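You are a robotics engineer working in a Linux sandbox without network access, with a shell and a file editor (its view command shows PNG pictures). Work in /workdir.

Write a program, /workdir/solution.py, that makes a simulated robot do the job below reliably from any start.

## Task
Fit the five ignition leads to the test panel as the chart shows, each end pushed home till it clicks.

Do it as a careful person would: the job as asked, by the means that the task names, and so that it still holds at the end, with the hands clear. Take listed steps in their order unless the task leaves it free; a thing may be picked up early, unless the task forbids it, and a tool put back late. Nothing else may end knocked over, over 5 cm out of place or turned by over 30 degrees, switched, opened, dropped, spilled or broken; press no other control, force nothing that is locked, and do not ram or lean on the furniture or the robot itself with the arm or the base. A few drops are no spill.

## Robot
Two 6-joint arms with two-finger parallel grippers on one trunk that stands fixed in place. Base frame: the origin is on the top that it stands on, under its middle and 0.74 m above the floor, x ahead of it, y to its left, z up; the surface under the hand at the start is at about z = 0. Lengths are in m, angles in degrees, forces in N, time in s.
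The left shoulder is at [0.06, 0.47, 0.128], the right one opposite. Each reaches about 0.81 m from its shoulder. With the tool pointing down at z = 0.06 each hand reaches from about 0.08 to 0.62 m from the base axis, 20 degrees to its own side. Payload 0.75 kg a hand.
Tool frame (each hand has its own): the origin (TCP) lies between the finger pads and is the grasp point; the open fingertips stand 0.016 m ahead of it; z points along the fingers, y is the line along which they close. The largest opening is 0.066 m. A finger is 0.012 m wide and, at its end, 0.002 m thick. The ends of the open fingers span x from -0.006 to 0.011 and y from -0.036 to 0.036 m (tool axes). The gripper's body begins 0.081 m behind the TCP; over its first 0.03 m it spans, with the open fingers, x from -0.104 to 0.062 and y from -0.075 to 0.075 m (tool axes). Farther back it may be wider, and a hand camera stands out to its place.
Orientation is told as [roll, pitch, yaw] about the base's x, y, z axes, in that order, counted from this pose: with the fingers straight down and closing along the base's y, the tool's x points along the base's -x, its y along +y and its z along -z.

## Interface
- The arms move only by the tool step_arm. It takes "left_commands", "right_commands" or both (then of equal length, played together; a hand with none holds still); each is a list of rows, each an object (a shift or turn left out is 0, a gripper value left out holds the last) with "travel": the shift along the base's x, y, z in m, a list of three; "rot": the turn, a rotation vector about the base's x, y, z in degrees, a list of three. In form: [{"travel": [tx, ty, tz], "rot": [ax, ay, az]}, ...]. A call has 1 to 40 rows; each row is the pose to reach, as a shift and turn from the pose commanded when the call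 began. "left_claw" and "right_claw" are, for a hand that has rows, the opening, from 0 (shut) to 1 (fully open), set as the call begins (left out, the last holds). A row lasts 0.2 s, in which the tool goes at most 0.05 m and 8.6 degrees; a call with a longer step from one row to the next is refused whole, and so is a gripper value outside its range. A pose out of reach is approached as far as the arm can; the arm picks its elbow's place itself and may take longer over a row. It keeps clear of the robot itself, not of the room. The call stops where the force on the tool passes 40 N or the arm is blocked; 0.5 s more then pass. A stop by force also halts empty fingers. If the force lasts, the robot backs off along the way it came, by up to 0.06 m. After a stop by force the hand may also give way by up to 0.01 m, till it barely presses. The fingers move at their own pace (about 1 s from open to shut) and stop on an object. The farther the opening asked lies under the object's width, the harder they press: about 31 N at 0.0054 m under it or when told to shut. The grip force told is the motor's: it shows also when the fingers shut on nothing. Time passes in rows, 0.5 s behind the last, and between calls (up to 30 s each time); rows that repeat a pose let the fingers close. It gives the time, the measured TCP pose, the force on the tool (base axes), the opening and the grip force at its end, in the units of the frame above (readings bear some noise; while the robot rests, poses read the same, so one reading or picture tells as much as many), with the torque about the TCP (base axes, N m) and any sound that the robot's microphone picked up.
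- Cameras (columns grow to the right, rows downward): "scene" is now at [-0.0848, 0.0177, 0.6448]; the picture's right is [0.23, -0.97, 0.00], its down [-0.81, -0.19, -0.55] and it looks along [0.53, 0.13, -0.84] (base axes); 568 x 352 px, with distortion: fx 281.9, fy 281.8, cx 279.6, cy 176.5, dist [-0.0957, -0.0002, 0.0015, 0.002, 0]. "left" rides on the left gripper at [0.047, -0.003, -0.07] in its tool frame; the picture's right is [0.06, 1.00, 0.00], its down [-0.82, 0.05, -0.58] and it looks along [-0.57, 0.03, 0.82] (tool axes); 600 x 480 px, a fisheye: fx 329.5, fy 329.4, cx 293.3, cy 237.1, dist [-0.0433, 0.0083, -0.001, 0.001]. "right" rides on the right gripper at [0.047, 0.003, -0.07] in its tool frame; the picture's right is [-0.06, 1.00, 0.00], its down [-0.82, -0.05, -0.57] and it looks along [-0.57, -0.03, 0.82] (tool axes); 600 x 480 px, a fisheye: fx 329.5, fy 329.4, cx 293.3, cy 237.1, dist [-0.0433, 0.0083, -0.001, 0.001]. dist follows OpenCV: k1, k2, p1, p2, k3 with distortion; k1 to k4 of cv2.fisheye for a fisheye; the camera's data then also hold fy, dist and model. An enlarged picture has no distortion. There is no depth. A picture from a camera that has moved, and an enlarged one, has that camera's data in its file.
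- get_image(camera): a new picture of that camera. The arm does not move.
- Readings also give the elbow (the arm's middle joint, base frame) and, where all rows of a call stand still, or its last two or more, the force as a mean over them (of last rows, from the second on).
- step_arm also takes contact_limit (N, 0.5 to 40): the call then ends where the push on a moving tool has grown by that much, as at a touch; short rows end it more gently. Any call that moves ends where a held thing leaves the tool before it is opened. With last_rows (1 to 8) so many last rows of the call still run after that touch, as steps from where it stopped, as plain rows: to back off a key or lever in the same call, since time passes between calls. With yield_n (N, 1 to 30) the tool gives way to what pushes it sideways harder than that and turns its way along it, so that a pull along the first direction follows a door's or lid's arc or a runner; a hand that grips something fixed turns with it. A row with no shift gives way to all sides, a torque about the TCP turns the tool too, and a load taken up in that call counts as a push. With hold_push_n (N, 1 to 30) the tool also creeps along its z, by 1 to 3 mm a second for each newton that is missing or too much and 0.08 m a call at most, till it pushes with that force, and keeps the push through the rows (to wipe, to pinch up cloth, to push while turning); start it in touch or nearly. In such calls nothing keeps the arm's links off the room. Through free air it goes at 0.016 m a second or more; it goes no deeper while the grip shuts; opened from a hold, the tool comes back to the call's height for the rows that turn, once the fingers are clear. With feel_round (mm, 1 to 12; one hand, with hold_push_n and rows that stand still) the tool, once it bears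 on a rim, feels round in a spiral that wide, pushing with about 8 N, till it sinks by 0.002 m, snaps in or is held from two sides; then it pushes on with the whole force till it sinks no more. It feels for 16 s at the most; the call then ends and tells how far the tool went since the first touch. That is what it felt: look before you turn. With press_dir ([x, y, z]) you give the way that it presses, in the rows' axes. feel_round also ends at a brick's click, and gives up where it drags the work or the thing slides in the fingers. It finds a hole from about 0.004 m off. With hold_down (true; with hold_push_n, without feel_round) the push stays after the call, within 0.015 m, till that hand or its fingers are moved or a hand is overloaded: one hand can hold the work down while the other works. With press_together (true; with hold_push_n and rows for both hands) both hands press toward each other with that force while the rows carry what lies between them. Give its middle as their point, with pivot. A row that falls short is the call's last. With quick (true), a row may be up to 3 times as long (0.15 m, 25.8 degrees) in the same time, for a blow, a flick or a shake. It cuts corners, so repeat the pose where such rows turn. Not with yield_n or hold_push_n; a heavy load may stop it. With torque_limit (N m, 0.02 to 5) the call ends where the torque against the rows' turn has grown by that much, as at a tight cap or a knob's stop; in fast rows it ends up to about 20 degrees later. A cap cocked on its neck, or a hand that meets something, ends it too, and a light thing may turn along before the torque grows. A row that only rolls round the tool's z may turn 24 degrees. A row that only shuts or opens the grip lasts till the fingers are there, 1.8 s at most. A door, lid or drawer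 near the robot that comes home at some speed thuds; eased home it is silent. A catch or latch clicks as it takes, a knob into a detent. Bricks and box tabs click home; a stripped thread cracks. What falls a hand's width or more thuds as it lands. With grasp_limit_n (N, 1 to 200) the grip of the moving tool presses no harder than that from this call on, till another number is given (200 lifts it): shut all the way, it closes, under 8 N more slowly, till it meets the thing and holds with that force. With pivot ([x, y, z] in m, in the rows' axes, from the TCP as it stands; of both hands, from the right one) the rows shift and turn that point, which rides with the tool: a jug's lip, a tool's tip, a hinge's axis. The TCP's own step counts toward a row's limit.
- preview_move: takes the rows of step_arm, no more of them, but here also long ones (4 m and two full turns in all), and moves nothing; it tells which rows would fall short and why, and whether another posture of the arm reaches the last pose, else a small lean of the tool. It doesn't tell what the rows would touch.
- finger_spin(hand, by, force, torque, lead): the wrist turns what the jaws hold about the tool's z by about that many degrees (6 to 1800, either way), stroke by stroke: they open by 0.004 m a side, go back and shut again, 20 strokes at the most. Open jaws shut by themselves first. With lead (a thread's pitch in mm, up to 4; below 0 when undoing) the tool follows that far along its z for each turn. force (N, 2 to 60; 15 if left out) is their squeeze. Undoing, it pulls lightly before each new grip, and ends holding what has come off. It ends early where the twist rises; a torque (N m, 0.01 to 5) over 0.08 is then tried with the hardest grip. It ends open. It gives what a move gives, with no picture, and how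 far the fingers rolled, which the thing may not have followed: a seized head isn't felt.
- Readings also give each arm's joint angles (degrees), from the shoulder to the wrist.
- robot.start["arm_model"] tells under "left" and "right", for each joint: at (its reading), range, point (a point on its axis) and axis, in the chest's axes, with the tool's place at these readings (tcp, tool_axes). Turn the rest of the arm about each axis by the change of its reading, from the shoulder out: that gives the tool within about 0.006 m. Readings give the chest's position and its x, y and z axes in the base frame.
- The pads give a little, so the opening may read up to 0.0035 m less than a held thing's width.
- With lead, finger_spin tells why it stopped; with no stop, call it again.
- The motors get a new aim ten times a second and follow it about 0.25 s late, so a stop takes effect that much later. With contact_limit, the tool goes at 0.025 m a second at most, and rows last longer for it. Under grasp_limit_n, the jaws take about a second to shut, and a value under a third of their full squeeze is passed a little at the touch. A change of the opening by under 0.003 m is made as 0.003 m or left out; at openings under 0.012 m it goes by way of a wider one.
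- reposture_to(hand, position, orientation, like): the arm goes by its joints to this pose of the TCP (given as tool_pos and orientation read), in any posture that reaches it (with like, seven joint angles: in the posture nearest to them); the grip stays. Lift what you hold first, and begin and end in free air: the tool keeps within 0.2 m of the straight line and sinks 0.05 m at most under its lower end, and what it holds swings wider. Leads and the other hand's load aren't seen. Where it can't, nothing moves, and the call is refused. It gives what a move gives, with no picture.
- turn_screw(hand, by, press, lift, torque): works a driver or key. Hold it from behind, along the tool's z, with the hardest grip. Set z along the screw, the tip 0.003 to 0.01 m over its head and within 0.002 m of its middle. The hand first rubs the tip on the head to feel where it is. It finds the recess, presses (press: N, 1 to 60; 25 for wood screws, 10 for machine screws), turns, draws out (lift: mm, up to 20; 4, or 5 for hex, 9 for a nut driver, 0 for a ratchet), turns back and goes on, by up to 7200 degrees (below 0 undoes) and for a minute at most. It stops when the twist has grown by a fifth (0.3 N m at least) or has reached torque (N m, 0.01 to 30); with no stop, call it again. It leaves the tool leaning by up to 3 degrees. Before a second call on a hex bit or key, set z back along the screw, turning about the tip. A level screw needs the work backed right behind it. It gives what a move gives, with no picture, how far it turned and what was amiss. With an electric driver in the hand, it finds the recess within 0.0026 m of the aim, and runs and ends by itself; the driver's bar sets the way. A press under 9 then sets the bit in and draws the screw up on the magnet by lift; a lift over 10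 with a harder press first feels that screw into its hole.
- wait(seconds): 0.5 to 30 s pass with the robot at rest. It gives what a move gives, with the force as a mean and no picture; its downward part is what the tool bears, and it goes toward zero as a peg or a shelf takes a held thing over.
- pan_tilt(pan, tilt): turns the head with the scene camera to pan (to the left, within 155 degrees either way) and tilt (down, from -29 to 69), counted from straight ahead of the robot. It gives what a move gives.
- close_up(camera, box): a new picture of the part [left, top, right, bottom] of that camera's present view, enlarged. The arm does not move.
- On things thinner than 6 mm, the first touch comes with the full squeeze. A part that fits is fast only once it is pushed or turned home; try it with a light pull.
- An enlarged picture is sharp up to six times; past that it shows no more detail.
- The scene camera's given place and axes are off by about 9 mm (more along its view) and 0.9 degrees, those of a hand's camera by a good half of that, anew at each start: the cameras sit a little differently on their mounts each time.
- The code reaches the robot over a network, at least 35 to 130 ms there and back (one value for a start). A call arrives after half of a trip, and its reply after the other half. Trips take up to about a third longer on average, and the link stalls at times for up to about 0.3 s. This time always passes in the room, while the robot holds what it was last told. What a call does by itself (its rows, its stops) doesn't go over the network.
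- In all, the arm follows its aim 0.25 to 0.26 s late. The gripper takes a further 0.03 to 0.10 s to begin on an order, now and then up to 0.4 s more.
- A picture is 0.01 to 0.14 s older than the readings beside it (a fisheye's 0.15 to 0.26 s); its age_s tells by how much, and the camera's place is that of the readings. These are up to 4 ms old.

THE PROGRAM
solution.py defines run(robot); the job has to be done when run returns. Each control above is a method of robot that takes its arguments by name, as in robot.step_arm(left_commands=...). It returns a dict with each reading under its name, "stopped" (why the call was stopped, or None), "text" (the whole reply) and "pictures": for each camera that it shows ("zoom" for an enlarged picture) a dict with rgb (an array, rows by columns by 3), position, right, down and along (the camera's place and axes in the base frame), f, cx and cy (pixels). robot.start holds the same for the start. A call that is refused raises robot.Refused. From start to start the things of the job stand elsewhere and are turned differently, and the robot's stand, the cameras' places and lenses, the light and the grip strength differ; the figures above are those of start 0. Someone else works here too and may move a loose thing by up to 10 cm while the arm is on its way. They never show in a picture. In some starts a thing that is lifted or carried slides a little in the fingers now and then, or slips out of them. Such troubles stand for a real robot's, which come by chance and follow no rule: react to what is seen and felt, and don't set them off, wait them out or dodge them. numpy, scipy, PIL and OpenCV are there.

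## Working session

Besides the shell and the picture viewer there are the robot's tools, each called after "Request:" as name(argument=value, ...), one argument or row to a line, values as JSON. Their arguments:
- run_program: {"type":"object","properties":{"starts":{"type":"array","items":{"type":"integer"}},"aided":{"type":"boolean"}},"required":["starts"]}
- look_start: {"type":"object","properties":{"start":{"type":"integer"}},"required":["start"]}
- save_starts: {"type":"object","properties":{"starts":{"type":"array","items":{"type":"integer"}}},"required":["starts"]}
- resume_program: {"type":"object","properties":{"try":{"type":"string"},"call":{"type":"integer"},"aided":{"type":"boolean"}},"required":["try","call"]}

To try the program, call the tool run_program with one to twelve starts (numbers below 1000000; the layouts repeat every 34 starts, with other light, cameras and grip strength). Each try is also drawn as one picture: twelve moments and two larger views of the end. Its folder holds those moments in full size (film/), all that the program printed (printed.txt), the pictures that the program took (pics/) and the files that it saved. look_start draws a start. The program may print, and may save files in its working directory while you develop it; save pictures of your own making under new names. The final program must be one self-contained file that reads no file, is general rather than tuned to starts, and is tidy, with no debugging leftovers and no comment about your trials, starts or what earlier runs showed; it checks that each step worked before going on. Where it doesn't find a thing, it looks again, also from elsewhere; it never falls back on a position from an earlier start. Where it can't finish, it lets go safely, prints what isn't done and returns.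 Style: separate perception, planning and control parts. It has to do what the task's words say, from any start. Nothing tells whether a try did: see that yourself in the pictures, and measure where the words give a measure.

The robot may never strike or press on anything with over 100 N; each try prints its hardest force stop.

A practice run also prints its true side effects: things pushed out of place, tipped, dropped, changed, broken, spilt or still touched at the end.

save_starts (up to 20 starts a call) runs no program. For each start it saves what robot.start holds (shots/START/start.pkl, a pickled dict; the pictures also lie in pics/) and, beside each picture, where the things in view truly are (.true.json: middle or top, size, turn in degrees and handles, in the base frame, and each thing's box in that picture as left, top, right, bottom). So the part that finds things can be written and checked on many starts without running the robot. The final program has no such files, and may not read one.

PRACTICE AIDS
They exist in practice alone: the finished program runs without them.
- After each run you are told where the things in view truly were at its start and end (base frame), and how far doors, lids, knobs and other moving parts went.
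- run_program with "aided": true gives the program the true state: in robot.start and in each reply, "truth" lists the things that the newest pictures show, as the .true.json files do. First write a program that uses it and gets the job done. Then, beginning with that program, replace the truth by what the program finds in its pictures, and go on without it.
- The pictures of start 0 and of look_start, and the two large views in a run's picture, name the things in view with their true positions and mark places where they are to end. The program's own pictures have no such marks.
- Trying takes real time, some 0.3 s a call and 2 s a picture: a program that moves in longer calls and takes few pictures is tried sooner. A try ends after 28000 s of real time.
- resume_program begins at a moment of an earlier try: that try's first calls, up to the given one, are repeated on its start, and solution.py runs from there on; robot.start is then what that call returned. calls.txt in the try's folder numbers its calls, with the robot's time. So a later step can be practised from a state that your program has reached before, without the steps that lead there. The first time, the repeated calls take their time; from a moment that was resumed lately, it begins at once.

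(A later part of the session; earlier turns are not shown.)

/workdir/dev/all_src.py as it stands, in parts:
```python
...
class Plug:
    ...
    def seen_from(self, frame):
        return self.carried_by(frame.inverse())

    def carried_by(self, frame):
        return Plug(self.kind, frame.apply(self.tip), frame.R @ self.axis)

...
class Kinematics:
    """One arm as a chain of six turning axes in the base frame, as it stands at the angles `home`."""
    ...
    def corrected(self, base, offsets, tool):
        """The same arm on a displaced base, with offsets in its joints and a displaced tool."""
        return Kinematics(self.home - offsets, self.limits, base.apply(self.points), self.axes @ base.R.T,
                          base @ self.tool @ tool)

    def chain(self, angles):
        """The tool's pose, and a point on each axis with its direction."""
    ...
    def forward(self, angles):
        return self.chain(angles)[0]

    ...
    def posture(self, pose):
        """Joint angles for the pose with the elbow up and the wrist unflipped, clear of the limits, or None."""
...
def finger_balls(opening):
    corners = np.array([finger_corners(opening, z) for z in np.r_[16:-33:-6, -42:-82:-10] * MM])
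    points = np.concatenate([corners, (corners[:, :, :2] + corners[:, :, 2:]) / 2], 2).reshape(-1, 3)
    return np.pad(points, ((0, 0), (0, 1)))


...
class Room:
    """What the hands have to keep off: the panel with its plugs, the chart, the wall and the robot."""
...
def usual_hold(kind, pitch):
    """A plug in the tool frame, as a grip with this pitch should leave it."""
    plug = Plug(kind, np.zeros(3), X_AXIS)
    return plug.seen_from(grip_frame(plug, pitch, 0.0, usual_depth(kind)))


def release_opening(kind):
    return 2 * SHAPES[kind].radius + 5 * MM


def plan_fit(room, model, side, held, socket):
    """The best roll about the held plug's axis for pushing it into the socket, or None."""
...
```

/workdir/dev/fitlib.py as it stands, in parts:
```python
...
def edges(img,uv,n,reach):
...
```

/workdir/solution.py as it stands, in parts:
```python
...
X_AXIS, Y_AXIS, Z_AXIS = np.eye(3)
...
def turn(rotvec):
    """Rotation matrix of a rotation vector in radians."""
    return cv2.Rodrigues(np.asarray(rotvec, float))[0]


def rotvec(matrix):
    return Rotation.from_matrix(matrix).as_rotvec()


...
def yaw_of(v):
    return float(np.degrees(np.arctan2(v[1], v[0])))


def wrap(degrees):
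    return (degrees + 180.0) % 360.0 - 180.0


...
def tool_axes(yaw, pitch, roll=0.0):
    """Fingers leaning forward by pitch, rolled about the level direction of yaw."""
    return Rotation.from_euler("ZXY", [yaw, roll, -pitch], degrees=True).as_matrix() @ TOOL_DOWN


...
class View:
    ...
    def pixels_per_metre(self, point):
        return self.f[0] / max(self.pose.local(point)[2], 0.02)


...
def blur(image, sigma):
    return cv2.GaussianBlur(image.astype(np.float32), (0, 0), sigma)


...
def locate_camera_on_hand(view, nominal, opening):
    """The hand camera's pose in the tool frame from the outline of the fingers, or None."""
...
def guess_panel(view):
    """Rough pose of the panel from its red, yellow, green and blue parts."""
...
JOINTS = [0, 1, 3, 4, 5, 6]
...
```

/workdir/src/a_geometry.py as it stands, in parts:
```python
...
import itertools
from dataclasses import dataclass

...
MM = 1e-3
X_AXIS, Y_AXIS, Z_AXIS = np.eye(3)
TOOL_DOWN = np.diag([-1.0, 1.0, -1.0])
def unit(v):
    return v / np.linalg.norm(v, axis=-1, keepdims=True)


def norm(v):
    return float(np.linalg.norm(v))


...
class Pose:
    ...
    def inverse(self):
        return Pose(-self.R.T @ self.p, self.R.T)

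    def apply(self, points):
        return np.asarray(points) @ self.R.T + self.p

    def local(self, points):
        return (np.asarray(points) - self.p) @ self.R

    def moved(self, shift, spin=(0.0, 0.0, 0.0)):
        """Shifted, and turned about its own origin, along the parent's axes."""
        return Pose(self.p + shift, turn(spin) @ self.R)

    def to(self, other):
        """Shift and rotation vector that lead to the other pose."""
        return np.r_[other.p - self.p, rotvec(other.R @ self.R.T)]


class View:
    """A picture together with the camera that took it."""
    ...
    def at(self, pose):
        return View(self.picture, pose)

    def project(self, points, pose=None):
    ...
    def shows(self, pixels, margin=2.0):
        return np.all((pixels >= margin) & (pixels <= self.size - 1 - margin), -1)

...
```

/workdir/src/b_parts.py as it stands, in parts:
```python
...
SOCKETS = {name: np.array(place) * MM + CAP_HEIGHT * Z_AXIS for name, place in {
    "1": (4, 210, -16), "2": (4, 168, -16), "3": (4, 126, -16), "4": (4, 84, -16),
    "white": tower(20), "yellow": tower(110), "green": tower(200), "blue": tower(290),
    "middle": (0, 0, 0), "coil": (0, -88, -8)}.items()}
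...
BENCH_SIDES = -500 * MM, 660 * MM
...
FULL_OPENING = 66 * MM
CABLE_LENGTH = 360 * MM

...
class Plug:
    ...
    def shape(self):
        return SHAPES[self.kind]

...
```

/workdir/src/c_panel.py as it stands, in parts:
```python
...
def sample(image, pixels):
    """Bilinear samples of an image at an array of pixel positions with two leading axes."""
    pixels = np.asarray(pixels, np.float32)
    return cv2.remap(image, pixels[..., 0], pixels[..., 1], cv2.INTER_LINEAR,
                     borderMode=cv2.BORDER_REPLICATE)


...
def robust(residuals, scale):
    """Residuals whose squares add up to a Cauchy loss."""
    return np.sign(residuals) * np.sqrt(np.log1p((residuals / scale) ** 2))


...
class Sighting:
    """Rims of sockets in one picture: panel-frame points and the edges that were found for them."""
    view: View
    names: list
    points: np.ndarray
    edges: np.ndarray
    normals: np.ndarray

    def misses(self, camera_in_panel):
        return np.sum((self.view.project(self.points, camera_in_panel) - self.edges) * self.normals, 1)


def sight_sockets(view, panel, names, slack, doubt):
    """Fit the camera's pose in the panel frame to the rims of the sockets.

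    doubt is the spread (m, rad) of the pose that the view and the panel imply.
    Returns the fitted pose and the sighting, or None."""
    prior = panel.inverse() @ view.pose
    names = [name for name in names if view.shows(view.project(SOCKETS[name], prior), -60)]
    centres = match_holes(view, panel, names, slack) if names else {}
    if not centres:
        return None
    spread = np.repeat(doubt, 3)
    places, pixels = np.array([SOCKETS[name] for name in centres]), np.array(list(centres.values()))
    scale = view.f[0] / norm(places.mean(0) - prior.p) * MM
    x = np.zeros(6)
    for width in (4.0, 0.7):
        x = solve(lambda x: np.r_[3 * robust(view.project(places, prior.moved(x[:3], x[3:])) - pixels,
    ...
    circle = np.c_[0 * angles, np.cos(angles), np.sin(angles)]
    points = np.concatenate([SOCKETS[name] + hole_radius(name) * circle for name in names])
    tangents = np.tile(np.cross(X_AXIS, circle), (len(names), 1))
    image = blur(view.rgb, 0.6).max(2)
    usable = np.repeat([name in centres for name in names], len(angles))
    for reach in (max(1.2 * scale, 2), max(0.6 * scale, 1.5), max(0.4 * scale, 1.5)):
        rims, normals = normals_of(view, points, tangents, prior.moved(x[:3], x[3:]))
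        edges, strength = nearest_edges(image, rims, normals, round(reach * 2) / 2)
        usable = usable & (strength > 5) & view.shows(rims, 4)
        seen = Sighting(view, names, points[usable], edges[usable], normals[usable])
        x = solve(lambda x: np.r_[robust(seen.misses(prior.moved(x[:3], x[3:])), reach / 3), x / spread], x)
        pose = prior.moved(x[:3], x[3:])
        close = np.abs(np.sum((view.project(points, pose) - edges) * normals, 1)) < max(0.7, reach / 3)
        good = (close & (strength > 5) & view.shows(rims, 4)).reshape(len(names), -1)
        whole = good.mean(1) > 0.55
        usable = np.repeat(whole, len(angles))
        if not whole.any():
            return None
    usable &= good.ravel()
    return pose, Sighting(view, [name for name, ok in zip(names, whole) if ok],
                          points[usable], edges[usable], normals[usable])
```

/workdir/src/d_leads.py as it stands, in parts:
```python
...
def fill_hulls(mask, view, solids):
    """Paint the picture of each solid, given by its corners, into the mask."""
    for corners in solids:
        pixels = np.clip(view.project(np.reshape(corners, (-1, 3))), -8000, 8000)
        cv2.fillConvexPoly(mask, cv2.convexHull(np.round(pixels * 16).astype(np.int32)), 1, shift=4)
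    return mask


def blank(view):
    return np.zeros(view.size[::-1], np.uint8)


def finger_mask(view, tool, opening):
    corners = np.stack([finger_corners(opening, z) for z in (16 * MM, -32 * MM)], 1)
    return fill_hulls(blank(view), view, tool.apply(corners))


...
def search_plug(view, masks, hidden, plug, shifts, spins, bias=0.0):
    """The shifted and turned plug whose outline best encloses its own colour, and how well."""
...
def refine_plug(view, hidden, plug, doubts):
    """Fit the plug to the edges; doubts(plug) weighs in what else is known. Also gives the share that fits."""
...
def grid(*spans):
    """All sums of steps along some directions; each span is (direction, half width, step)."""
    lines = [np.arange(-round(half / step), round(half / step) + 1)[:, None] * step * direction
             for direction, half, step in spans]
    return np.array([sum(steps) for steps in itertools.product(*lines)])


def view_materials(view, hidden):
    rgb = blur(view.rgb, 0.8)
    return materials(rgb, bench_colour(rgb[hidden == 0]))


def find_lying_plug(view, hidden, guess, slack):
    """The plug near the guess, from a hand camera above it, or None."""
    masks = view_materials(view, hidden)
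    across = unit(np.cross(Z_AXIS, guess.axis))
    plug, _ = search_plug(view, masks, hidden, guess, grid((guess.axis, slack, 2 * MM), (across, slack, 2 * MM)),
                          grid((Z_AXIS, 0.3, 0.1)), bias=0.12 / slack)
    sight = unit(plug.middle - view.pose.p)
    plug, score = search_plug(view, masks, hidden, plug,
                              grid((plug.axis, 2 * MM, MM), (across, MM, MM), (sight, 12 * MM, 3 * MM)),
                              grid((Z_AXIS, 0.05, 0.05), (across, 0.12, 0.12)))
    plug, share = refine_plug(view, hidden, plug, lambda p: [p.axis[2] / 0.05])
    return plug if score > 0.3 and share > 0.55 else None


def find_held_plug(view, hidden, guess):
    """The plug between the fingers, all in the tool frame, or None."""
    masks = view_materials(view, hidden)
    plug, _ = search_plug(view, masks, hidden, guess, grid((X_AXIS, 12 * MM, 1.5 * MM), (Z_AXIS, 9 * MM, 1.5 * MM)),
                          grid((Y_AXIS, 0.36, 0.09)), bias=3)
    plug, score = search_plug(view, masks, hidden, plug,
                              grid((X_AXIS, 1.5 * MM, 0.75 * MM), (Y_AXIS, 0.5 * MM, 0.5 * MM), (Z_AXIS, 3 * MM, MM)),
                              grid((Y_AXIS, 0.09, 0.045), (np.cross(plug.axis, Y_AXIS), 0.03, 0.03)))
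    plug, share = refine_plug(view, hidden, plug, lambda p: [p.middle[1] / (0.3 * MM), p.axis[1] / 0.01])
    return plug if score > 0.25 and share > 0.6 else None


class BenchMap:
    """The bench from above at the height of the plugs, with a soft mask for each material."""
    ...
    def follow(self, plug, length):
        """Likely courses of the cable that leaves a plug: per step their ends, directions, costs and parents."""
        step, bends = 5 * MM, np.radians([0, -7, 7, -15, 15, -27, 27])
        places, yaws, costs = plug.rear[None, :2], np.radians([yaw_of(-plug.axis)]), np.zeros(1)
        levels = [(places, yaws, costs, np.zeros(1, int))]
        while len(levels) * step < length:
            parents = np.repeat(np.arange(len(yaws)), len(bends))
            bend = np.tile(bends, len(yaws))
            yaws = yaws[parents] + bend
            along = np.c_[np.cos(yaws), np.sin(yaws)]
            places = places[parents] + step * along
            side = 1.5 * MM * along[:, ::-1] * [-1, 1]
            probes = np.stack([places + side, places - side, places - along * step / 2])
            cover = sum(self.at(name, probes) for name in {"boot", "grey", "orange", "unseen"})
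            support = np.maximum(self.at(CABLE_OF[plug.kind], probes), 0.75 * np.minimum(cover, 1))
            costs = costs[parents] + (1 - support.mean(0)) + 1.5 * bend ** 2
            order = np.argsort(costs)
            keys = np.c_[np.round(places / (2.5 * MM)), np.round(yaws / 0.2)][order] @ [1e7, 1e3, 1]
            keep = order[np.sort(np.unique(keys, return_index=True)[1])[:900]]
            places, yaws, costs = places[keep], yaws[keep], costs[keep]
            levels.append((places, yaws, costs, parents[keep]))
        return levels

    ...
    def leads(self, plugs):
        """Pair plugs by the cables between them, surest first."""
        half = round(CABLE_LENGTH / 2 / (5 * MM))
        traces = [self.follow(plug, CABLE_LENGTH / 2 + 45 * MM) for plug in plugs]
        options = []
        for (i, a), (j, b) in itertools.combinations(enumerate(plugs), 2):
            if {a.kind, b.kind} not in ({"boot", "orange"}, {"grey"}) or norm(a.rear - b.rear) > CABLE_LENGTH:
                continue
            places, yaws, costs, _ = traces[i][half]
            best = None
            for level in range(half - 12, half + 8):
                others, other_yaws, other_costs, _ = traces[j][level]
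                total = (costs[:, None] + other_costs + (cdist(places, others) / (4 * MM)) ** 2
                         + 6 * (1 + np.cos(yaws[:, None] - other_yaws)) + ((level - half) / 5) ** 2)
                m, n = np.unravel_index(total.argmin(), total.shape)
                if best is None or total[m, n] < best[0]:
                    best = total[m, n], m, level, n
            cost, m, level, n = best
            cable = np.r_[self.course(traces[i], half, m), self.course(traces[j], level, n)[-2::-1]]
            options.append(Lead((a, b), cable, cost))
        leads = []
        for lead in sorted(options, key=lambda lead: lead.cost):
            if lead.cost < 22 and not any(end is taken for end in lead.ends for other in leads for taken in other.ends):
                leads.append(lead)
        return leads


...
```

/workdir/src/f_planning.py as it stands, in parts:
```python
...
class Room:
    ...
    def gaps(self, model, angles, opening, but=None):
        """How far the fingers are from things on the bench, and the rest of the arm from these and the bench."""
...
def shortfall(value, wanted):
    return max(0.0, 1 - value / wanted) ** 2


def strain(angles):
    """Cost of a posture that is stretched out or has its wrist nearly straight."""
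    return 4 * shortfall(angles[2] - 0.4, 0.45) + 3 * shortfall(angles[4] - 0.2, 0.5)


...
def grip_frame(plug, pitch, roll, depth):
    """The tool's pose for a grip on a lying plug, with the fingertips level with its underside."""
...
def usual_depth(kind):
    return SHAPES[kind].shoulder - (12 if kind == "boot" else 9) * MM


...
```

```bash
cd /workdir && python - <<'E'
import re
s=open('src/c_panel.py').read()
s=s.replace('''def sight_sockets(view, panel, names, slack, doubt):
    """Fit the camera's pose in the panel frame to the rims of the sockets.

    doubt is the spread (m, rad) of the pose that the view and the panel imply.
    Returns the fitted pose and the sighting, or None."""
    prior = panel.inverse() @ view.pose
    names = [name for name in names if view.shows(view.project(SOCKETS[name], prior), -60)]
''','''def sight_sockets(view, hidden, panel, names, slack, doubt):
    """Fit the camera's pose in the panel frame to the rims of the sockets; None if none is seen.

    doubt is the spread (m, rad) of the pose that the view and the panel imply."""
    prior = panel.inverse() @ view.pose
    names = [name for name in names if view.shows(view.project(SOCKETS[name], prior), -60)]
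''')
s=s.replace('''        usable = usable & (strength > 5) & view.shows(rims, 4)
        seen = Sighting(view, names, points[usable], edges[usable], normals[usable])
''','''        clear = (strength > 5) & view.shows(rims, 4) & ~sample(hidden, [rims, rims + 4 * normals]).any(0)
        usable = usable & clear
        seen = Sighting(view, prior, names, points[usable], edges[usable], normals[usable])
''')
s=s.replace('''        good = (close & (strength > 5) & view.shows(rims, 4)).reshape(len(names), -1)''','''        good = (close & clear).reshape(len(names), -1)''')
s=s.replace('''    return pose, Sighting(view, [name for name, ok in zip(names, whole) if ok],
                          points[usable], edges[usable], normals[usable])
''','''    return Sighting(view, pose, [name for name, ok in zip(names, whole) if ok],
                    points[usable], edges[usable], normals[usable])


class Calibration:
    """Where an arm truly is at given readings, learnt from what its camera sees of the sockets."""

    SPREAD = np.r_[15 * MM, 15 * MM, 2 * MM, 0.002, 0.002, 0.015,      # base against the panel
                   0.02, 0.012, 0.012, 0.04, 0.04, 0.04,                # joints
                   [1.5 * MM] * 3, [0.01] * 3]                          # tool
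    JITTER = np.repeat([0.15 * MM, 0.001], 3)

    def __init__(self, nominal, panel):
        self.nominal, self.panel, self.model = nominal, panel, nominal
        self.errors = np.zeros(len(self.SPREAD))
        self.fixes = []

    def arm(self, errors):
        x = errors * self.SPREAD
        base = self.panel.moved(x[:3], x[3:6]) @ self.panel.inverse()
        return self.nominal.corrected(base, x[6:12], ORIGIN.moved(x[12:15], x[15:]))

    def add(self, angles, mount, sighting):
        self.fixes.append((angles, mount, sighting.camera, *sighting.linearised()))
        self.focus(angles)

    def focus(self, posture):
        """Fit the model anew, trusting the sightings from near this posture most."""
        whiteners = []
        for angles, _, _, slopes, _ in self.fixes:
            jitter = slopes * self.JITTER * (1 + norm(angles - posture) / 0.3)
            whiteners.append(np.linalg.inv(np.linalg.cholesky(np.eye(6) + jitter @ jitter.T)))

        def residuals(errors):
            arm, to_panel = self.arm(errors), self.panel.inverse()
            misses = [whiten @ (slopes @ camera.to(to_panel @ arm.forward(angles) @ mount) + miss)
                      for whiten, (angles, mount, camera, slopes, miss) in zip(whiteners, self.fixes)]
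            return np.r_[4 * robust(np.ravel(misses), 4), errors]

        self.errors = least_squares(residuals, self.errors, diff_step=1e-3, max_nfev=25, ftol=1e-4).x
        self.model = self.arm(self.errors)
''')
s=s.replace('''    view: View
    names: list
''','''    view: View
    camera: Pose
    names: list
''')
s=s.replace('''        return np.sum((self.view.project(self.points, camera_in_panel) - self.edges) * self.normals, 1)
''','''        return np.sum((self.view.project(self.points, camera_in_panel) - self.edges) * self.normals, 1)

    def linearised(self):
        """Six misses, and their slopes by the camera's pose, that stand for all; rims may look too wide or narrow."""
        misses = self.misses(self.camera)
        slopes = [(self.misses(self.camera.moved(step[:3], step[3:])) - misses) / 1e-5 for step in 1e-5 * np.eye(6)]
        table = np.r_[np.c_[np.ones_like(misses), np.transpose(slopes), misses], [3 * np.eye(8)[0]]]
        reduced = np.linalg.qr(table, mode="r")[1:7]
        return reduced[:, 1:7], reduced[:, 7]
''')
s=s.replace("self.errors = least_squares(residuals, self.errors, diff_step=1e-3, max_nfev=25, ftol=1e-4).x","self.errors = least_squares(residuals, self.errors, max_nfev=25, ftol=1e-4).x")
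open('src/c_panel.py','w').write(s)

s=open('src/b_parts.py').read()
s=s.replace("CABLE_LENGTH = 360 * MM","CABLE_LENGTH = 385 * MM")
open('src/b_parts.py','w').write(s)

s=open('src/d_leads.py').read()
old=s[s.index('def find_lying_plug'):s.index('def find_held_plug')]
new='''def find_lying_plug(view, hidden, guess, slack):
    """The plug near the guess, from a hand camera above it, or None."""
    masks = view_materials(view, hidden)
    across = unit(np.cross(Z_AXIS, guess.axis))
    shifts, sight = grid((guess.axis, slack, 2 * MM), (across, slack, 2 * MM)), unit(guess.middle - view.pose.p)
    found = []
    for way in (guess, guess.moved(0.0, np.pi * Z_AXIS)):
        plug, _ = search_plug(view, masks, hidden, way, shifts, grid((Z_AXIS, 0.3, 0.1)), bias=0.12 / slack)
        plug, score = search_plug(view, masks, hidden, plug,
                                  grid((plug.axis, 2 * MM, MM), (across, MM, MM), (sight, 12 * MM, 3 * MM)),
                                  grid((Z_AXIS, 0.05, 0.05), (across, 0.12, 0.12)))
        plug, share = refine_plug(view, hidden, plug, lambda p: [p.axis[2] / 0.05])
        if score > 0.3 and share > 0.55:
            found.append((score + share, plug))
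    return max(found, key=lambda pair: pair[0])[1] if found else None


'''
s=s.replace(old,new)
open('src/d_leads.py','w').write(s)
E
cat >> src/f_planning.py <<'E'


# ======================================================================================
# Planning: gripping a plug
# ======================================================================================

PITCHES = 20, 26, 33, 40
HOVER = 45 * MM


@dataclass(frozen=True, eq=False)
class Grip:
    plug: Plug
    pitch: float
    roll: float
    depth: float
    opening: float
    cost: float = 0.0

    @property
    def pose(self):
        frame = grip_frame(self.plug, self.pitch, self.roll, self.depth)
        return frame.moved(self.plug.shape.radius * abs(np.sin(np.radians(self.roll))) * Z_AXIS)

    @property
    def hover(self):
        return self.pose.moved(HOVER * Z_AXIS + 12 * MM * self.plug.axis)

    @property
    def footprints(self):
        """Points where the fingertips come down, at the height of a cable."""
        across = unit(np.cross(Z_AXIS, self.plug.axis))
        middle = self.plug.at(self.depth) - (self.plug.shape.radius - 3 * MM) * Z_AXIS
        return np.array([middle + side * (self.opening / 2 + out * MM) * across + along * MM * self.plug.axis
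                         for side in (-1, 1) for out in (0, 1.5, 3) for along in range(-7, 8, 2)])


def place_fingers(grip, clutter):
    """The grip with the depth and opening at which the fingertips meet the least clutter."""
    kind, width = grip.plug.kind, 2 * grip.plug.shape.radius
    options = []
    for shift, room in itertools.product((0, -3, 3), (10, 7, 14)):
        option = replace(grip, depth=usual_depth(kind) + shift * MM, opening=width + room * MM)
        cost = 4 * np.mean(clutter(option.footprints)) + 0.04 * abs(shift) + 0.05 * abs(room - 10)
        options.append(replace(option, cost=grip.cost + cost))
    return min(options, key=lambda option: option.cost)


def plan_grip(room, model, plug, pitch_costs, rolls=(0, -10, 10)):
    """The best way to lean the hand over a lying plug, or None."""
    options = [Grip(plug, pitch, roll, usual_depth(plug.kind), 2 * plug.shape.radius + 10 * MM, cost + abs(roll) / 20)
               for pitch, cost in pitch_costs.items() for roll in rolls]
    best = None
    for grip in sorted(options, key=lambda grip: grip.cost):
        if best is not None and grip.cost > best.cost:
            break
        postures = [model.posture(pose) for pose in (grip.pose, grip.hover.moved(10 * MM * Z_AXIS))]
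        if any(angles is None for angles in postures) or abs(postures[0][5] - postures[1][5]) > 1:
            continue
        fingers, body = np.min([room.gaps(model, angles, grip.opening) for angles in postures], 0)
        cost = grip.cost + strain(postures[1]) / 2 + 4 * shortfall(fingers, 10 * MM) + 4 * shortfall(body, 20 * MM)
        if fingers > MM and body > 5 * MM and (best is None or cost < best.cost):
            best = replace(grip, cost=cost)
    return best


# ======================================================================================
# Planning: routes
# ======================================================================================


def line(model, start, goal, step=20 * MM):
    """Postures from start to goal that keep the tool on a straight line where the arm can."""
    a, b = model.forward(start).p, model.forward(goal).p
    count = int(max(norm(b - a) / step, np.abs(goal - start).max() / 0.12)) + 1
    path = []
    for share in np.linspace(0, 1, count + 1)[1:-1]:
        seed = start + share * (goal - start)
        angles = model.inverse(Pose(a + share * (b - a), model.forward(seed).R), seed)
        path.append(seed if angles is None or angles[2] < 0.35 else angles)
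    return path + [goal]


def shifted_posture(model, angles, shift):
    """The posture with the tool shifted, drawn in toward the shoulder if need be; or None."""
    pose = model.forward(angles).moved(shift)
    inward = unit((model.points[1] - pose.p) * [1, 1, 0])
    for step in np.arange(0, 0.13, 0.015):
        other = model.posture(pose.moved(step * inward))
        if other is not None and abs(other[5] - angles[5]) < 2:
            return other
    return None


def plan_route(room, model, start, goal, opening, height):
    """Postures from start to goal by way of a cruising height, in front of the panel if need be; or None."""

    def vias(angles, level, front):
        place = room.panel.local(model.forward(angles).p)
        lift, back = max(level - place[2], 0) * Z_AXIS, min(front - place[0], 0) * room.panel.R[:, 0]
        return [shifted_posture(model, angles, shift) for shift in (lift, lift + back) if norm(shift) > 5 * MM]

    def clearance(path):
        return min(min(room.gaps(model, angles, opening)) for angles in path)

    wanted = min(20 * MM, clearance([start, goal]) - MM)
    best, best_gap = None, min(3 * MM, wanted - 3 * MM)
    for level, front in itertools.product((height, height + 0.05, height + 0.1), (1.0, -0.07, -0.13)):
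        stops = [start, *vias(start, level, front), *vias(goal, level, front)[::-1], goal]
        stops = [angles for angles in stops if angles is not None]
        path = [angles for a, b in zip(stops, stops[1:]) if norm(a - b) > 1e-6 for angles in line(model, a, b)]
        gap = clearance(path or [goal])
        if gap > best_gap:
            best, best_gap = path, gap
        if gap >= wanted:
            break
    return best
E
sed -i 's/^from dataclasses import dataclass$/from dataclasses import dataclass, replace/' src/a_geometry.py
cat > src/g_control.py <<'E'
# ======================================================================================
# Control: one arm
# ======================================================================================


class Setback(Exception):
    """A step did not work; the job looks again and tries anew."""


def zoom_box(view, points, margin):
    pixels = view.project(np.reshape(points, (-1, 3)))
    low = np.clip(pixels.min(0) - margin, 0, view.size - 40)
    high = np.clip(pixels.max(0) + margin, low + 40, view.size)
    return [int(value) for value in (*low, *high)]


class Arm:
    """Moves one arm to true poses and takes pictures with its camera."""

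    PLAY = np.radians([0.14, 0.55, 0.45, 0.16, 0.2, 0.14])
    FINGER_BOX, HELD_BOX, HOVER_BOX = [170, 100, 430, 360], [170, 80, 430, 340], [150, 0, 450, 300]

    def __init__(self, robot, hand):
        self.robot, self.hand, self.side = robot, hand, SIDES[hand]
        self.nominal = Kinematics.of(robot.start, hand)
        self.calibration = Calibration(self.nominal, ORIGIN)
        self.lens = View(robot.start["pictures"][hand])
        self.take(robot.start)
        self.mount = self.reading.inverse() @ self.lens.pose
        self.slack = np.zeros(6)

    @property
    def model(self):
        return self.calibration.model

    @property
    def pose(self):
        return self.model.forward(self.angles)

    def take(self, reply):
        """Note the readings of a reply."""
        axes = Rotation.from_euler("xyz", reply[f"{self.hand}_orientation"], degrees=True).as_matrix() @ TOOL_DOWN
        self.reading = Pose(np.array(reply[f"{self.hand}_tool_pos"]), axes)
        rough = np.radians(reply[f"{self.hand}_joint angles"])[JOINTS]
        fine = self.nominal.inverse(self.reading, rough)
        self.angles = fine if fine is not None and np.abs(fine - rough).max() < 0.03 else rough
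        self.opening = reply[f"{self.hand}_opening"]
        self.force = np.array(reply[f"{self.hand}_wrist_force"])
        return reply

    def send(self, steps, opening=None, **options):
        """Play shifts and turns, counted from the present command."""
        options[f"{self.hand}_commands"] = [{"travel": step[:3].tolist(), "rot": np.degrees(step[3:]).tolist()}
                                            for step in steps]
        if opening is not None:
            options[f"{self.hand}_claw"] = float(np.clip(opening / FULL_OPENING, 0, 1))
        return self.take(self.robot.step_arm(**options))

    def grip(self, opening):
        return self.send([np.zeros(6)], opening)

    def follow(self, path, pace=40 * MM, opening=None):
        """Pass through these postures; each joint's command leads by the play that it has to take up."""
        before, slack = self.angles, self.slack
        poses = [self.nominal.forward(before + self.PLAY * slack)]
        for angles in path:
            slack = np.clip(slack + (angles - before) / np.radians(0.04), -1, 1)
            goal, before = self.nominal.forward(angles + self.PLAY * slack), angles
            first = poses[-1]
            step = first.to(goal)
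            count = int(max(norm(step[:3]) / pace, norm(step[3:]) / 0.125) + 0.999) or 1
            poses += [first.moved(step[:3] * k / count, step[3:] * k / count) for k in range(1, count + 1)]
        self.slack = slack
        while len(poses) > 1:
            steps = [poses[0].to(pose) for pose in poses[1:25]]
            reply = self.send(steps + steps[-1:], opening)
            if reply["stopped"]:
                self.slack = np.zeros(6)
                raise Setback(f"the {self.hand} arm was stopped: {reply['stopped']}")
            poses = poses[len(steps):]

    def go(self, pose, pace=20 * MM, opening=None):
        """Move on a straight line to a pose nearby."""
        goal = self.model.inverse(pose, self.angles)
        if goal is None:
            raise Setback(f"the {self.hand} arm cannot reach that far")
        self.follow(line(self.model, self.angles, goal, pace), pace * 1.5, opening)

    def settle(self, pose, tolerance, point=(0.0, 0.0, 0.0), tries=4):
        """Correct until a point of the tool is that near to its place at the pose."""
        for _ in range(tries):
            if norm(pose.apply(point) - self.pose.apply(point)) < tolerance:
                break
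            self.go(pose)

    def travel(self, room, pose, height, opening=None, pace=40 * MM):
        goal = self.model.posture(pose)
        width = max(self.opening, opening or 0)
        path = None if goal is None else plan_route(room, self.model, self.angles, goal, width, height)
        if path is None:
            raise Setback(f"the {self.hand} arm has no clear way")
        self.follow(path, pace, opening)

    def picture(self, box, tool):
        """An enlarged picture, with the camera placed for this pose of the tool, and the mask of the fingers."""
        view = View(self.robot.close_up(camera=self.hand, box=box)["pictures"]["zoom"])
        view = view.at(tool @ self.mount @ self.axes_of(view))
        return view, finger_mask(view, tool, self.opening)

    def axes_of(self, view):
        return ORIGIN
E
python - <<'E'
import json,glob
for f in ['008_zoom','007_left']:
    print(open(f'/workdir/runs/006_start0/pics/{f}.json').read()[:700])
E
```

```text
{"position": [0.2767, 0.2779, 0.0902], "right": [-0.0757, 0.9969, -0.0204], "down": [0.498, 0.0556, 0.8654], "along": [0.8639, 0.0553, -0.5008], "f": 606.1, "cx": 281.9, "cy": 466.1, "age_s": 0.16}
{"position": [0.2768, 0.2779, 0.0902], "right": [-0.0753, 0.9969, -0.0205], "down": [0.4975, 0.0554, 0.8657], "along": [0.8642, 0.055, -0.5002], "f": 329.5, "cx": 293.3, "cy": 237.1, "fy": 329.4, "dist": [-0.0433, 0.0083, -0.001, 0.001], "model": "fisheye", "age_s": 0.161}
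```

```bash
cd /workdir && python - <<'E'
s=open('src/g_control.py').read()
s=s.replace('''        view = View(self.robot.close_up(camera=self.hand, box=box)["pictures"]["zoom"])
        view = view.at(tool @ self.mount @ self.axes_of(view))
        return view, finger_mask(view, tool, self.opening)

    def axes_of(self, view):
        return ORIGIN
''','''        view = View(self.robot.close_up(camera=self.hand, box=box)["pictures"]["zoom"], tool @ self.mount)
        return view, finger_mask(view, tool, self.opening)

    def arm_solids(self):
        """Hulls round the links and the hand."""
        tool, points, _ = self.model.chain(self.angles)
        ball = unit(grid((X_AXIS, 1, 1), (Y_AXIS, 1, 1), (Z_AXIS, 1, 1)) + 1e-9)
        foot = points[1] * [1, 1, 0]
        rods = [(foot, foot, 0.125), (foot, points[1], 0.09), (points[1], points[2], 0.06), (points[2], points[4], 0.06)]
        hand = [tool.apply(balls[:, None, :3] + (balls[:, 3, None, None] + 8 * MM) * ball)
                for balls in (HAND_BODY, finger_balls(self.opening))]
        return [np.r_[a + radius * ball, b + radius * ball] for a, b, radius in rods] + hand
''')
open('src/g_control.py','w').write(s)

s=open('src/d_leads.py').read()
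s=s.replace("keep = order[np.sort(np.unique(keys, return_index=True)[1])[:900]]","keep = order[np.sort(np.unique(keys, return_index=True)[1])[:700]]\n            keep = keep[costs[keep] < costs[keep[0]] + 9]")
s=s.replace('''            places, yaws, costs, _ = traces[i][half]
            best = None
            for level in range(half - 12, half + 8):
                others, other_yaws, other_costs, _ = traces[j][level]
                total = (costs[:, None] + other_costs + (cdist(places, others) / (4 * MM)) ** 2
                         + 6 * (1 + np.cos(yaws[:, None] - other_yaws)) + ((level - half) / 5) ** 2)
                m, n = np.unravel_index(total.argmin(), total.shape)
                if best is None or total[m, n] < best[0]:
                    best = total[m, n], m, level, n
            cost, m, level, n = best
''','''            places, yaws, costs, _ = traces[i][half]
            meetings = []
            for level in range(half - 12, half + 8):
                others, other_yaws, other_costs, _ = traces[j][level]
                gaps = cdist(places, others)
                m, n = np.nonzero(gaps < 10 * MM)
                total = (costs[m] + other_costs[n] + (gaps[m, n] / (4 * MM)) ** 2
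                         + 6 * (1 + np.cos(yaws[m] - other_yaws[n])) + ((level - half) / 5) ** 2)
                meetings += [(total[k], m[k], level, n[k]) for k in np.argsort(total)[:1]]
            if not meetings:
                continue
            cost, m, level, n = min(meetings)
''')
open('src/d_leads.py','w').write(s)
E
cat > src/h_task.py <<'E'
# ======================================================================================
# The job
# ======================================================================================


def note(*words):
    print(*words)


def plug_hull(plug, extra=2 * MM):
    ring = unit(grid((X_AXIS, 1, 1), (Y_AXIS, 1, 1), (Z_AXIS, 1, 1)) + 1e-9) * (plug.shape.radius + extra)
    return np.r_[plug.at(plug.shape.nose) + ring, plug.rear + ring]


class Job:
    CRUISE = 0.15

    def __init__(self, robot):
        self.robot = robot
        self.arms = {hand: Arm(robot, hand) for hand in SIDES}
        self.room = None
        self.scene = None

    # ---- looking

    def park_pose(self, arm):
        return Pose(np.array([0.24, 0.48 * arm.side, 0.33]), tool_axes(0, 0))

    def park(self, arm):
        pose = self.park_pose(arm)
        if norm(arm.pose.p - pose.p) > 0.04:
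            arm.travel(self.room, pose, 0.2)

    def scene_zoom(self, points, margin=0):
        reply = self.robot.close_up(camera="scene", box=zoom_box(self.scene, points, margin))
        return View(reply["pictures"]["zoom"], self.scene.pose)

    def find_panel(self):
        for arm in self.arms.values():
            arm.follow(line(arm.model, arm.angles, arm.model.posture(self.park_pose(arm))), opening=0.036)
        self.robot.pan_tilt(pan=0, tilt=60)
        self.scene = View(self.robot.get_image(camera="scene")["pictures"]["scene"])
        panel = guess_panel(self.scene)
        view = self.scene_zoom(panel.apply(list(SOCKETS.values())), 10)
        seen = sight_sockets(view, blank(view), panel, list(SOCKETS), 30 * MM, (0.03, 0.02))
        place = view.pose @ seen.camera.inverse()
        panel = Pose(place.apply(SOCKETS["middle"]) * [1, 1, 0], turn(rotvec(place.R) * Z_AXIS))
        self.scene = self.scene.at(panel @ seen.camera)
        self.room = Room(panel)
        note("panel", panel.p, yaw_of(panel.R[:, 0]), seen.names)

    def survey(self):
        for arm in self.arms.values():
            self.park(arm)
        tile = np.array([(0, 0, 0), (0.66, 0, 0), (0.66, 0.64, 0), (0.16, 0.58, 0)])
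        views = [self.scene_zoom(tile * [1, side, 1]) for side in (1, -1)]
        solids = self.room.solids() + [solid for arm in self.arms.values() for solid in arm.arm_solids()]
        solids += [plug_hull(self.room.seated(kind, socket)) for socket, kind in self.room.plugged.items()]
        solids.append(list(itertools.product((-0.06, 0.045), (-0.05, 0.05), (0, 0.3))))
        bench = BenchMap(views, solids)
        plugs = [plug for plug in bench.plugs() if BENCH_SIDES[0] < self.room.panel.local(plug.tip)[1] < BENCH_SIDES[1]]
        return bench, plugs

    def sight(self, arm, slack, doubt, least, held=None):
        tool, panel = arm.pose, self.room.panel
        names = [name for name in SOCKETS if name not in self.room.plugged]
        lens = arm.lens.at(tool @ arm.mount)
        places = panel.apply([SOCKETS[name] for name in names])
        near = np.abs(lens.project(places) - lens.centre)[:, 0] < 230
        if not near.any():
            return False
        margin = (slack + 8 * MM) * lens.pixels_per_metre(places[near].mean(0))
        view, hidden = arm.picture(zoom_box(lens, places[near], margin), tool)
        plugs = [self.room.seated(kind, socket) for socket, kind in self.room.plugged.items()]
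        fill_hulls(hidden, view, [plug_hull(plug, 0) for plug in plugs + ([held.carried_by(tool)] if held else [])])
        seen = sight_sockets(view, hidden, panel, names, slack, doubt)
        if seen is None or len(seen.names) < least:
            note("  no sighting", seen and seen.names)
            return False
        centre = seen.points.mean(0)
        def miss():
            return ((panel.inverse() @ arm.pose @ arm.mount).apply(seen.camera.local(centre)) - centre) * 1000
        before = miss()
        arm.calibration.add(arm.angles, arm.mount, seen)
        note("  sighted", seen.names, before, miss())
        return True

    def viewpoint(self, arm, y, distance, yaw, roll):
        """A pose from which the camera sees that part of the panel above the fingertips."""
        panel = self.room.panel
        for lean in range(roll, 50, 10):
            R = panel.R @ tool_axes(arm.side * yaw, 35, -arm.side * lean)
            sight = R @ turn(-0.26 * Y_AXIS) @ Z_AXIS
            pose = Pose(panel.apply([0, y, 0.075]) - distance * sight - R @ arm.mount.p, R)
            if arm.model.posture(pose.moved(0.015 * Z_AXIS)) is not None:
                return pose
        return None

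    def calibrate(self, arm):
        view, _ = arm.picture(arm.FINGER_BOX, ORIGIN)
        mount = locate_camera_on_hand(view, arm.mount, arm.opening)
        note(arm.hand, "mount", mount and arm.mount.to(mount)[:3] * 1000)
        arm.mount = mount or arm.mount
        arm.calibration = Calibration(arm.nominal, self.room.panel)
        count = 0
        for y, distance, yaw, roll in ((0.02, 0.2, -10, 0), (0.06, 0.2, 0, 10), (0.0, 0.16, -30, 0), (0.03, 0.15, 0, 30),
                                       (0.07, 0.15, 10, 0)):
            pose = self.viewpoint(arm, 0.04 + arm.side * y, distance, yaw, roll)
            if pose is None:
                continue
            arm.travel(self.room, pose, 0.0, opening=FULL_OPENING)
            count += self.sight(arm, *((45 * MM, (0.02, 0.07), 7) if not count else (14 * MM, (0.006, 0.03), 3)))
        note("  errors", arm.calibration.errors)
        self.park(arm)

    # ---- handling

    def pitch_costs(self, arm, kind, socket):
        fits = {pitch: plan_fit(self.room, arm.model, arm.side, usual_hold(kind, pitch), socket) for pitch in PITCHES}
        return {pitch: fit.cost + ((pitch - 26) / 20) ** 2 for pitch, fit in fits.items() if fit}

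    def pick(self, arm, grip, costs):
        arm.travel(self.room, grip.hover, self.CRUISE, opening=grip.opening + 8 * MM)
        arm.settle(grip.hover, 4 * MM, tries=2)
        for slack in (24 * MM, 6 * MM, 6 * MM):
            view, hidden = arm.picture(arm.HOVER_BOX, arm.pose)
            plug = find_lying_plug(view, hidden, grip.plug, slack)
            if plug is None:
                raise Setback("the plug is not where it was seen")
            note("  lying", (plug.middle - grip.plug.middle) * 1000, wrap(yaw_of(plug.axis) - yaw_of(grip.plug.axis)), plug.middle * 1000)
            masks = view_materials(view, hidden)
            clutter = blur(np.minimum(masks["orange"] + masks["grey"] + masks["boot"], 1) * (1 - hidden), 3)
            grip = plan_grip(self.room, arm.model, plug, costs)
            if grip is None:
                raise Setback("the plug cannot be gripped where it lies")
            grip = place_fingers(grip, lambda points: sample(clutter, view.project(points)[None]))
            miss = arm.pose.to(grip.hover)
            if norm(miss[:3]) < 8 * MM and norm(miss[3:]) < 0.1:
                break
            arm.go(grip.hover)
        note("  grip", grip.pitch, grip.roll, grip.depth, grip.opening, round(grip.cost, 2))
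        above = grip.pose.moved(20 * MM * Z_AXIS)
        arm.go(above, opening=grip.opening)
        arm.settle(above, 1.5 * MM, tries=2)
        arm.go(grip.pose.moved(-0.5 * MM * Z_AXIS), pace=8 * MM)
        note("  down", grip.pose.to(arm.pose)[:3] * 1000, arm.force)
        arm.grip(0.0)
        note("  shut", arm.opening, grip.pose.to(arm.pose)[:3] * 1000)
        arm.go(arm.pose.moved(35 * MM * Z_AXIS), pace=12 * MM)
        return self.check_hold(arm, grip.plug.seen_from(grip.pose))

    def check_hold(self, arm, guess):
        if abs(arm.opening + 1.6 * MM - 2 * guess.shape.radius) > 1.3 * MM:
            raise Setback(f"the fingers do not hold the plug {arm.opening}")
        held = find_held_plug(*arm.picture(arm.HELD_BOX, ORIGIN), guess)
        if held is None:
            raise Setback("the plug is not seen between the fingers")
        note("  held", (held.tip - guess.tip) * 1000, np.degrees(np.cross(guess.axis, held.axis)))
        return held

    def fit(self, arm, held, socket):
        seated = self.room.seated(held.kind, socket)
        nose = held.shape.nose

        def before(fit, gap):
            return fit.pose.moved(-(nose + gap) * seated.axis)

        fit = plan_fit(self.room, arm.model, arm.side, held, socket)
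        up = unit(np.cross(fit.pose.R[:, 1], seated.axis))
        up *= np.sign(up[2])
        arm.travel(self.room, before(fit, 40 * MM).moved(45 * MM * up), self.CRUISE, pace=30 * MM)
        self.sight(arm, 5 * MM, (0.002, 0.01), 1, held)
        arm.go(before(fit, STANDOFF))
        held = self.check_hold(arm, held)
        fit = plan_fit(self.room, arm.model, arm.side, held, socket)
        note("  fit", socket, fit.roll, round(fit.cost, 2))
        def where():
            plug = held.carried_by(arm.pose)
            return (plug.tip - seated.tip) * 1000, np.degrees(np.cross(seated.axis, plug.axis))[1:], arm.force
        for gap in (18 * MM, 9 * MM, 3 * MM):
            arm.go(before(fit, gap), pace=8 * MM)
            note("   gap", *where())
        arm.settle(before(fit, 2 * MM), 0.8 * MM, held.tip, tries=2)
        note("   set", *where())
        arm.picture(arm.HELD_BOX, ORIGIN)
        reply = arm.send([np.zeros(6)] * 3, hold_push_n=27, feel_round=4, press_dir=seated.axis.tolist())
        note("   push", *where(), reply["text"][:400], [key for key in reply if key not in self.robot.start])
        arm.slack = np.zeros(6)
        self.check_hold(arm, held)
        arm.grip(release_opening(held.kind))
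        note("   open", *where())
        arm.go(arm.pose.moved(40 * MM * up - 10 * MM * seated.axis), pace=10 * MM)
        arm.picture(arm.HOVER_BOX, ORIGIN)
        self.room.plugged[socket] = held.kind
E
cat > dev/e8.py <<'E'
np.set_printoptions(precision=1,suppress=True,linewidth=200)
def run(robot):
    job=Job(robot); job.find_panel()
    for arm in job.arms.values(): job.calibrate(arm)
    for hand,ends in (('right',(('orange','green'),('boot','4'))),('left',(('boot','2'),('orange','blue')))):
        arm=job.arms[hand]
        for n,(kind,socket) in enumerate(ends):
            bench,plugs=job.survey(); leads=bench.leads(plugs)
            note(len(plugs),'plugs',[round(l.cost) for l in leads])
            paired=[e for l in leads for e in l.ends]
            costs=job.pitch_costs(arm,kind,socket)
            C=[g for p in plugs if p.kind==kind and any(p is e for e in paired)==(n==0) and (g:=plan_grip(job.room,arm.model,p,costs))]
            g=min(C,key=lambda g:g.cost+(-2*arm.side*g.plug.tip[1] if hand=='right' else 2*g.plug.tip[1]))
            note(hand,kind,socket,g.plug.tip*1000,yaw_of(g.plug.axis))
            held=job.pick(arm,g,costs); job.fit(arm,held,socket)
    job.survey()
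E
cat > dev/build.sh <<'E'
#!/bin/bash
cd /workdir
for f in src/[a-y]*.py; do cat $f; done > solution.py
for f in "$@"; do cat dev/$f.py >> solution.py; done
python -m py_compile solution.py && wc -l solution.py
E
chmod +x dev/build.sh; dev/build.sh e8 logproxy
```

```text
1486 solution.py
```

Request:
run_program(
  starts=[0],
  aided=true,
)

```text
start 0: the program ran to its end; ended at 106 s after 57 calls; force stops 0; side effects: ign lead3 a is still touched; picture: runs/011_start0/film.png
truly, at the start (base frame, m): orange plug lead middle [0.218, 0.046, 0.003]; orange tower plug middle [0.3, 0.136, 0.008], turned -52.0 degrees; spark plug boot middle [0.326, 0.103, 0.009], turned -52.0 degrees; orange plug lead middle [0.237, 0.258, 0.003]; orange tower plug middle [0.358, 0.281, 0.008], turned -89.0 degrees; spark plug boot middle [0.359, 0.239, 0.009], turned -89.0 degrees; orange plug lead middle [0.298, 0.442, 0.003]; orange tower plug middle [0.417, 0.413, 0.008], turned -113.0 degrees; spark plug boot middle [0.401, 0.375, 0.009], turned -113.0 degrees; orange plug lead middle [0.413, -0.412, 0.003]; orange tower plug middle [0.535, -0.426, 0.008], turned -106.0 degrees; spark plug boot middle [0.524, -0.466, 0.009], turned -106.0 degrees; grey coil lead middle [0.226, -0.186, 0.003]; grey tower plug middle [0.346, -0.175, 0.008], turned -95.0 degrees; grey tower plug middle [0.343, -0.217, 0.008], turned -95.0 degrees
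truly, at the end (base frame, m): orange plug lead middle [0.218, 0.046, 0.003]; orange tower plug middle [0.3, 0.136, 0.008], turned -52.0 degrees; spark plug boot middle [0.326, 0.103, 0.009], turned -52.0 degrees; orange plug lead middle [0.237, 0.258, 0.003]; orange tower plug middle [0.358, 0.281, 0.008], turned -89.0 degrees; spark plug boot middle [0.359, 0.239, 0.009], turned -89.0 degrees; orange plug lead middle [0.298, 0.442, 0.003]; orange tower plug middle [0.417, 0.413, 0.008], turned -113.0 degrees; spark plug boot middle [0.401, 0.375, 0.009], turned -113.0 degrees; orange plug lead middle [0.278, -0.181, 0.027]; orange tower plug middle [0.41, -0.151, 0.068], turned -88.0 degrees; spark plug boot middle [0.354, -0.301, 0.008], turned -135.0 degrees; grey coil lead middle [0.226, -0.186, 0.003]; grey tower plug middle [0.346, -0.175, 0.008], turned -95.0 degrees; grey tower plug middle [0.343, -0.217, 0.008], turned -95.0 degrees
0.6  0.2]
right mount [ 1.7 -2.9 -0.8]
  sighted ['1', '2', '3', '4', 'white', 'yellow', 'green', 'blue', 'middle', 'coil'] [ -2.9 -16.6  -2.9] [-0.1 -0.   0.1]
  sighted ['1', '2', '3', '4', 'white', 'yellow', 'green', 'blue', 'middle', 'coil'] [-0.9  0.3  0.3] [-0.  0.  0.]
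  sighted ['1', '2', '3', '4', 'green', 'blue', 'middle'] [ 0.1 -0.  -0.1] [-0. -0.  0.]
  sighted ['1', '2', '3', '4', 'white', 'yellow', 'green', 'blue', 'middle'] [ 0.6  0.5 -0.1] [ 0.   0.1 -0. ]
  sighted ['3', '4', 'green', 'blue', 'middle', 'coil'] [ 0.3  0.3 -0.1] [ 0.1  0.1 -0. ]
  errors [ 0.5  0.5  0.3 -0.   0.2  0.3  0.4 -0.  -0.2  0.2 -0.2 -0.  -0.5  0.2 -0.1 -0.3 -0.2 -0. ]
10 plugs [2, 2, 3, 6, 7]
right orange green [ 571.5 -419.1    7.5] -16.013558856749842
  lying [-6.   2.2  2.9] 0.43623632806830415 [ 539.6 -409.5   10.4]
  lying [-0.9  0.8 -0.3] 0.5513967734019047 [ 538.7 -408.6   10.1]
  grip 26 0 0.031 0.025 0.0
  down [-0.9 -0.6 -0.2] [0.6 0.  2.8]
  shut 0.0136 [-0.8 -0.9 -0.2]
  held [-1.8 -0.4  0.4] [ 0.3 -0.8  0.6]
  sighted ['4', 'blue'] [-1.  -0.2  0.8] [-0.8 -0.3  0.7]
  held [-0.1  0.1 -0. ] [-0.  -0.2 -0.1]
  fit green 0 0.0
   gap [-32.6   0.    0.5] [-0.1 -0.1] [-2.9 -4.7  0.3]
   gap [-23.4   0.6  -0. ] [ 0.1 -0.1] [-3.4 -4.3 -0.2]
   gap [-16.3  -0.8   0.6] [ 0.  -0.1] [-3.6 -3.5  0.6]
   set [-15.8   0.4   0.4] [0.1 0.3] [-3.9 -4.3 -0.4]
   push [-11.4   3.4  -0.9] [1.7 1.5] [-12.8  -6.3  -1.1] clock: 106.2
left_tool_pos: [0.2406, 0.4685, 0.338]
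left_orientation: [1.5, 0.1, 2.1]
left_wrist_force: [0.0, -0.7, -3.1]
left_mean force: [0.42, -0.4, -3.46]
left_ft_torque: [0.02, -0.16, 0.04]
left_opening: 0.066
left_finger_force: 0.0
left_joint angles: [2.1, -29.2, 0.0, 95.9, -1.6, 113.6, 3.5]
left_elbow: [-0.034, 0.473, 0.419]
right_tool_pos: [0.4004, -0.1525, 0.0783]
right_orientation: [-2.2 ['left_mean force', 'right_mean force', "right joints allow a turn about the tool's z of", 'the right tool went since the first touch']
Traceback (most recent call last):
  File "solution.py", line 1483, in run
    try: _run(_P)
         ~~~~^^^^
  File "solution.py", line 1463, in run
    held=job.pick(arm,g,costs); job.fit(arm,held,socket)
                                ~~~~~~~^^^^^^^^^^^^^^^^^
  File "solution.py", line 1443, in fit
    self.check_hold(arm, held)
    ~~~~~~~~~~~~~~~^^^^^^^^^^^
  File "solution.py", line 1411, in check_hold
    raise Setback("the plug is not seen between the fingers")
<run_path>.Setback: the plug is not seen between the fingers
```

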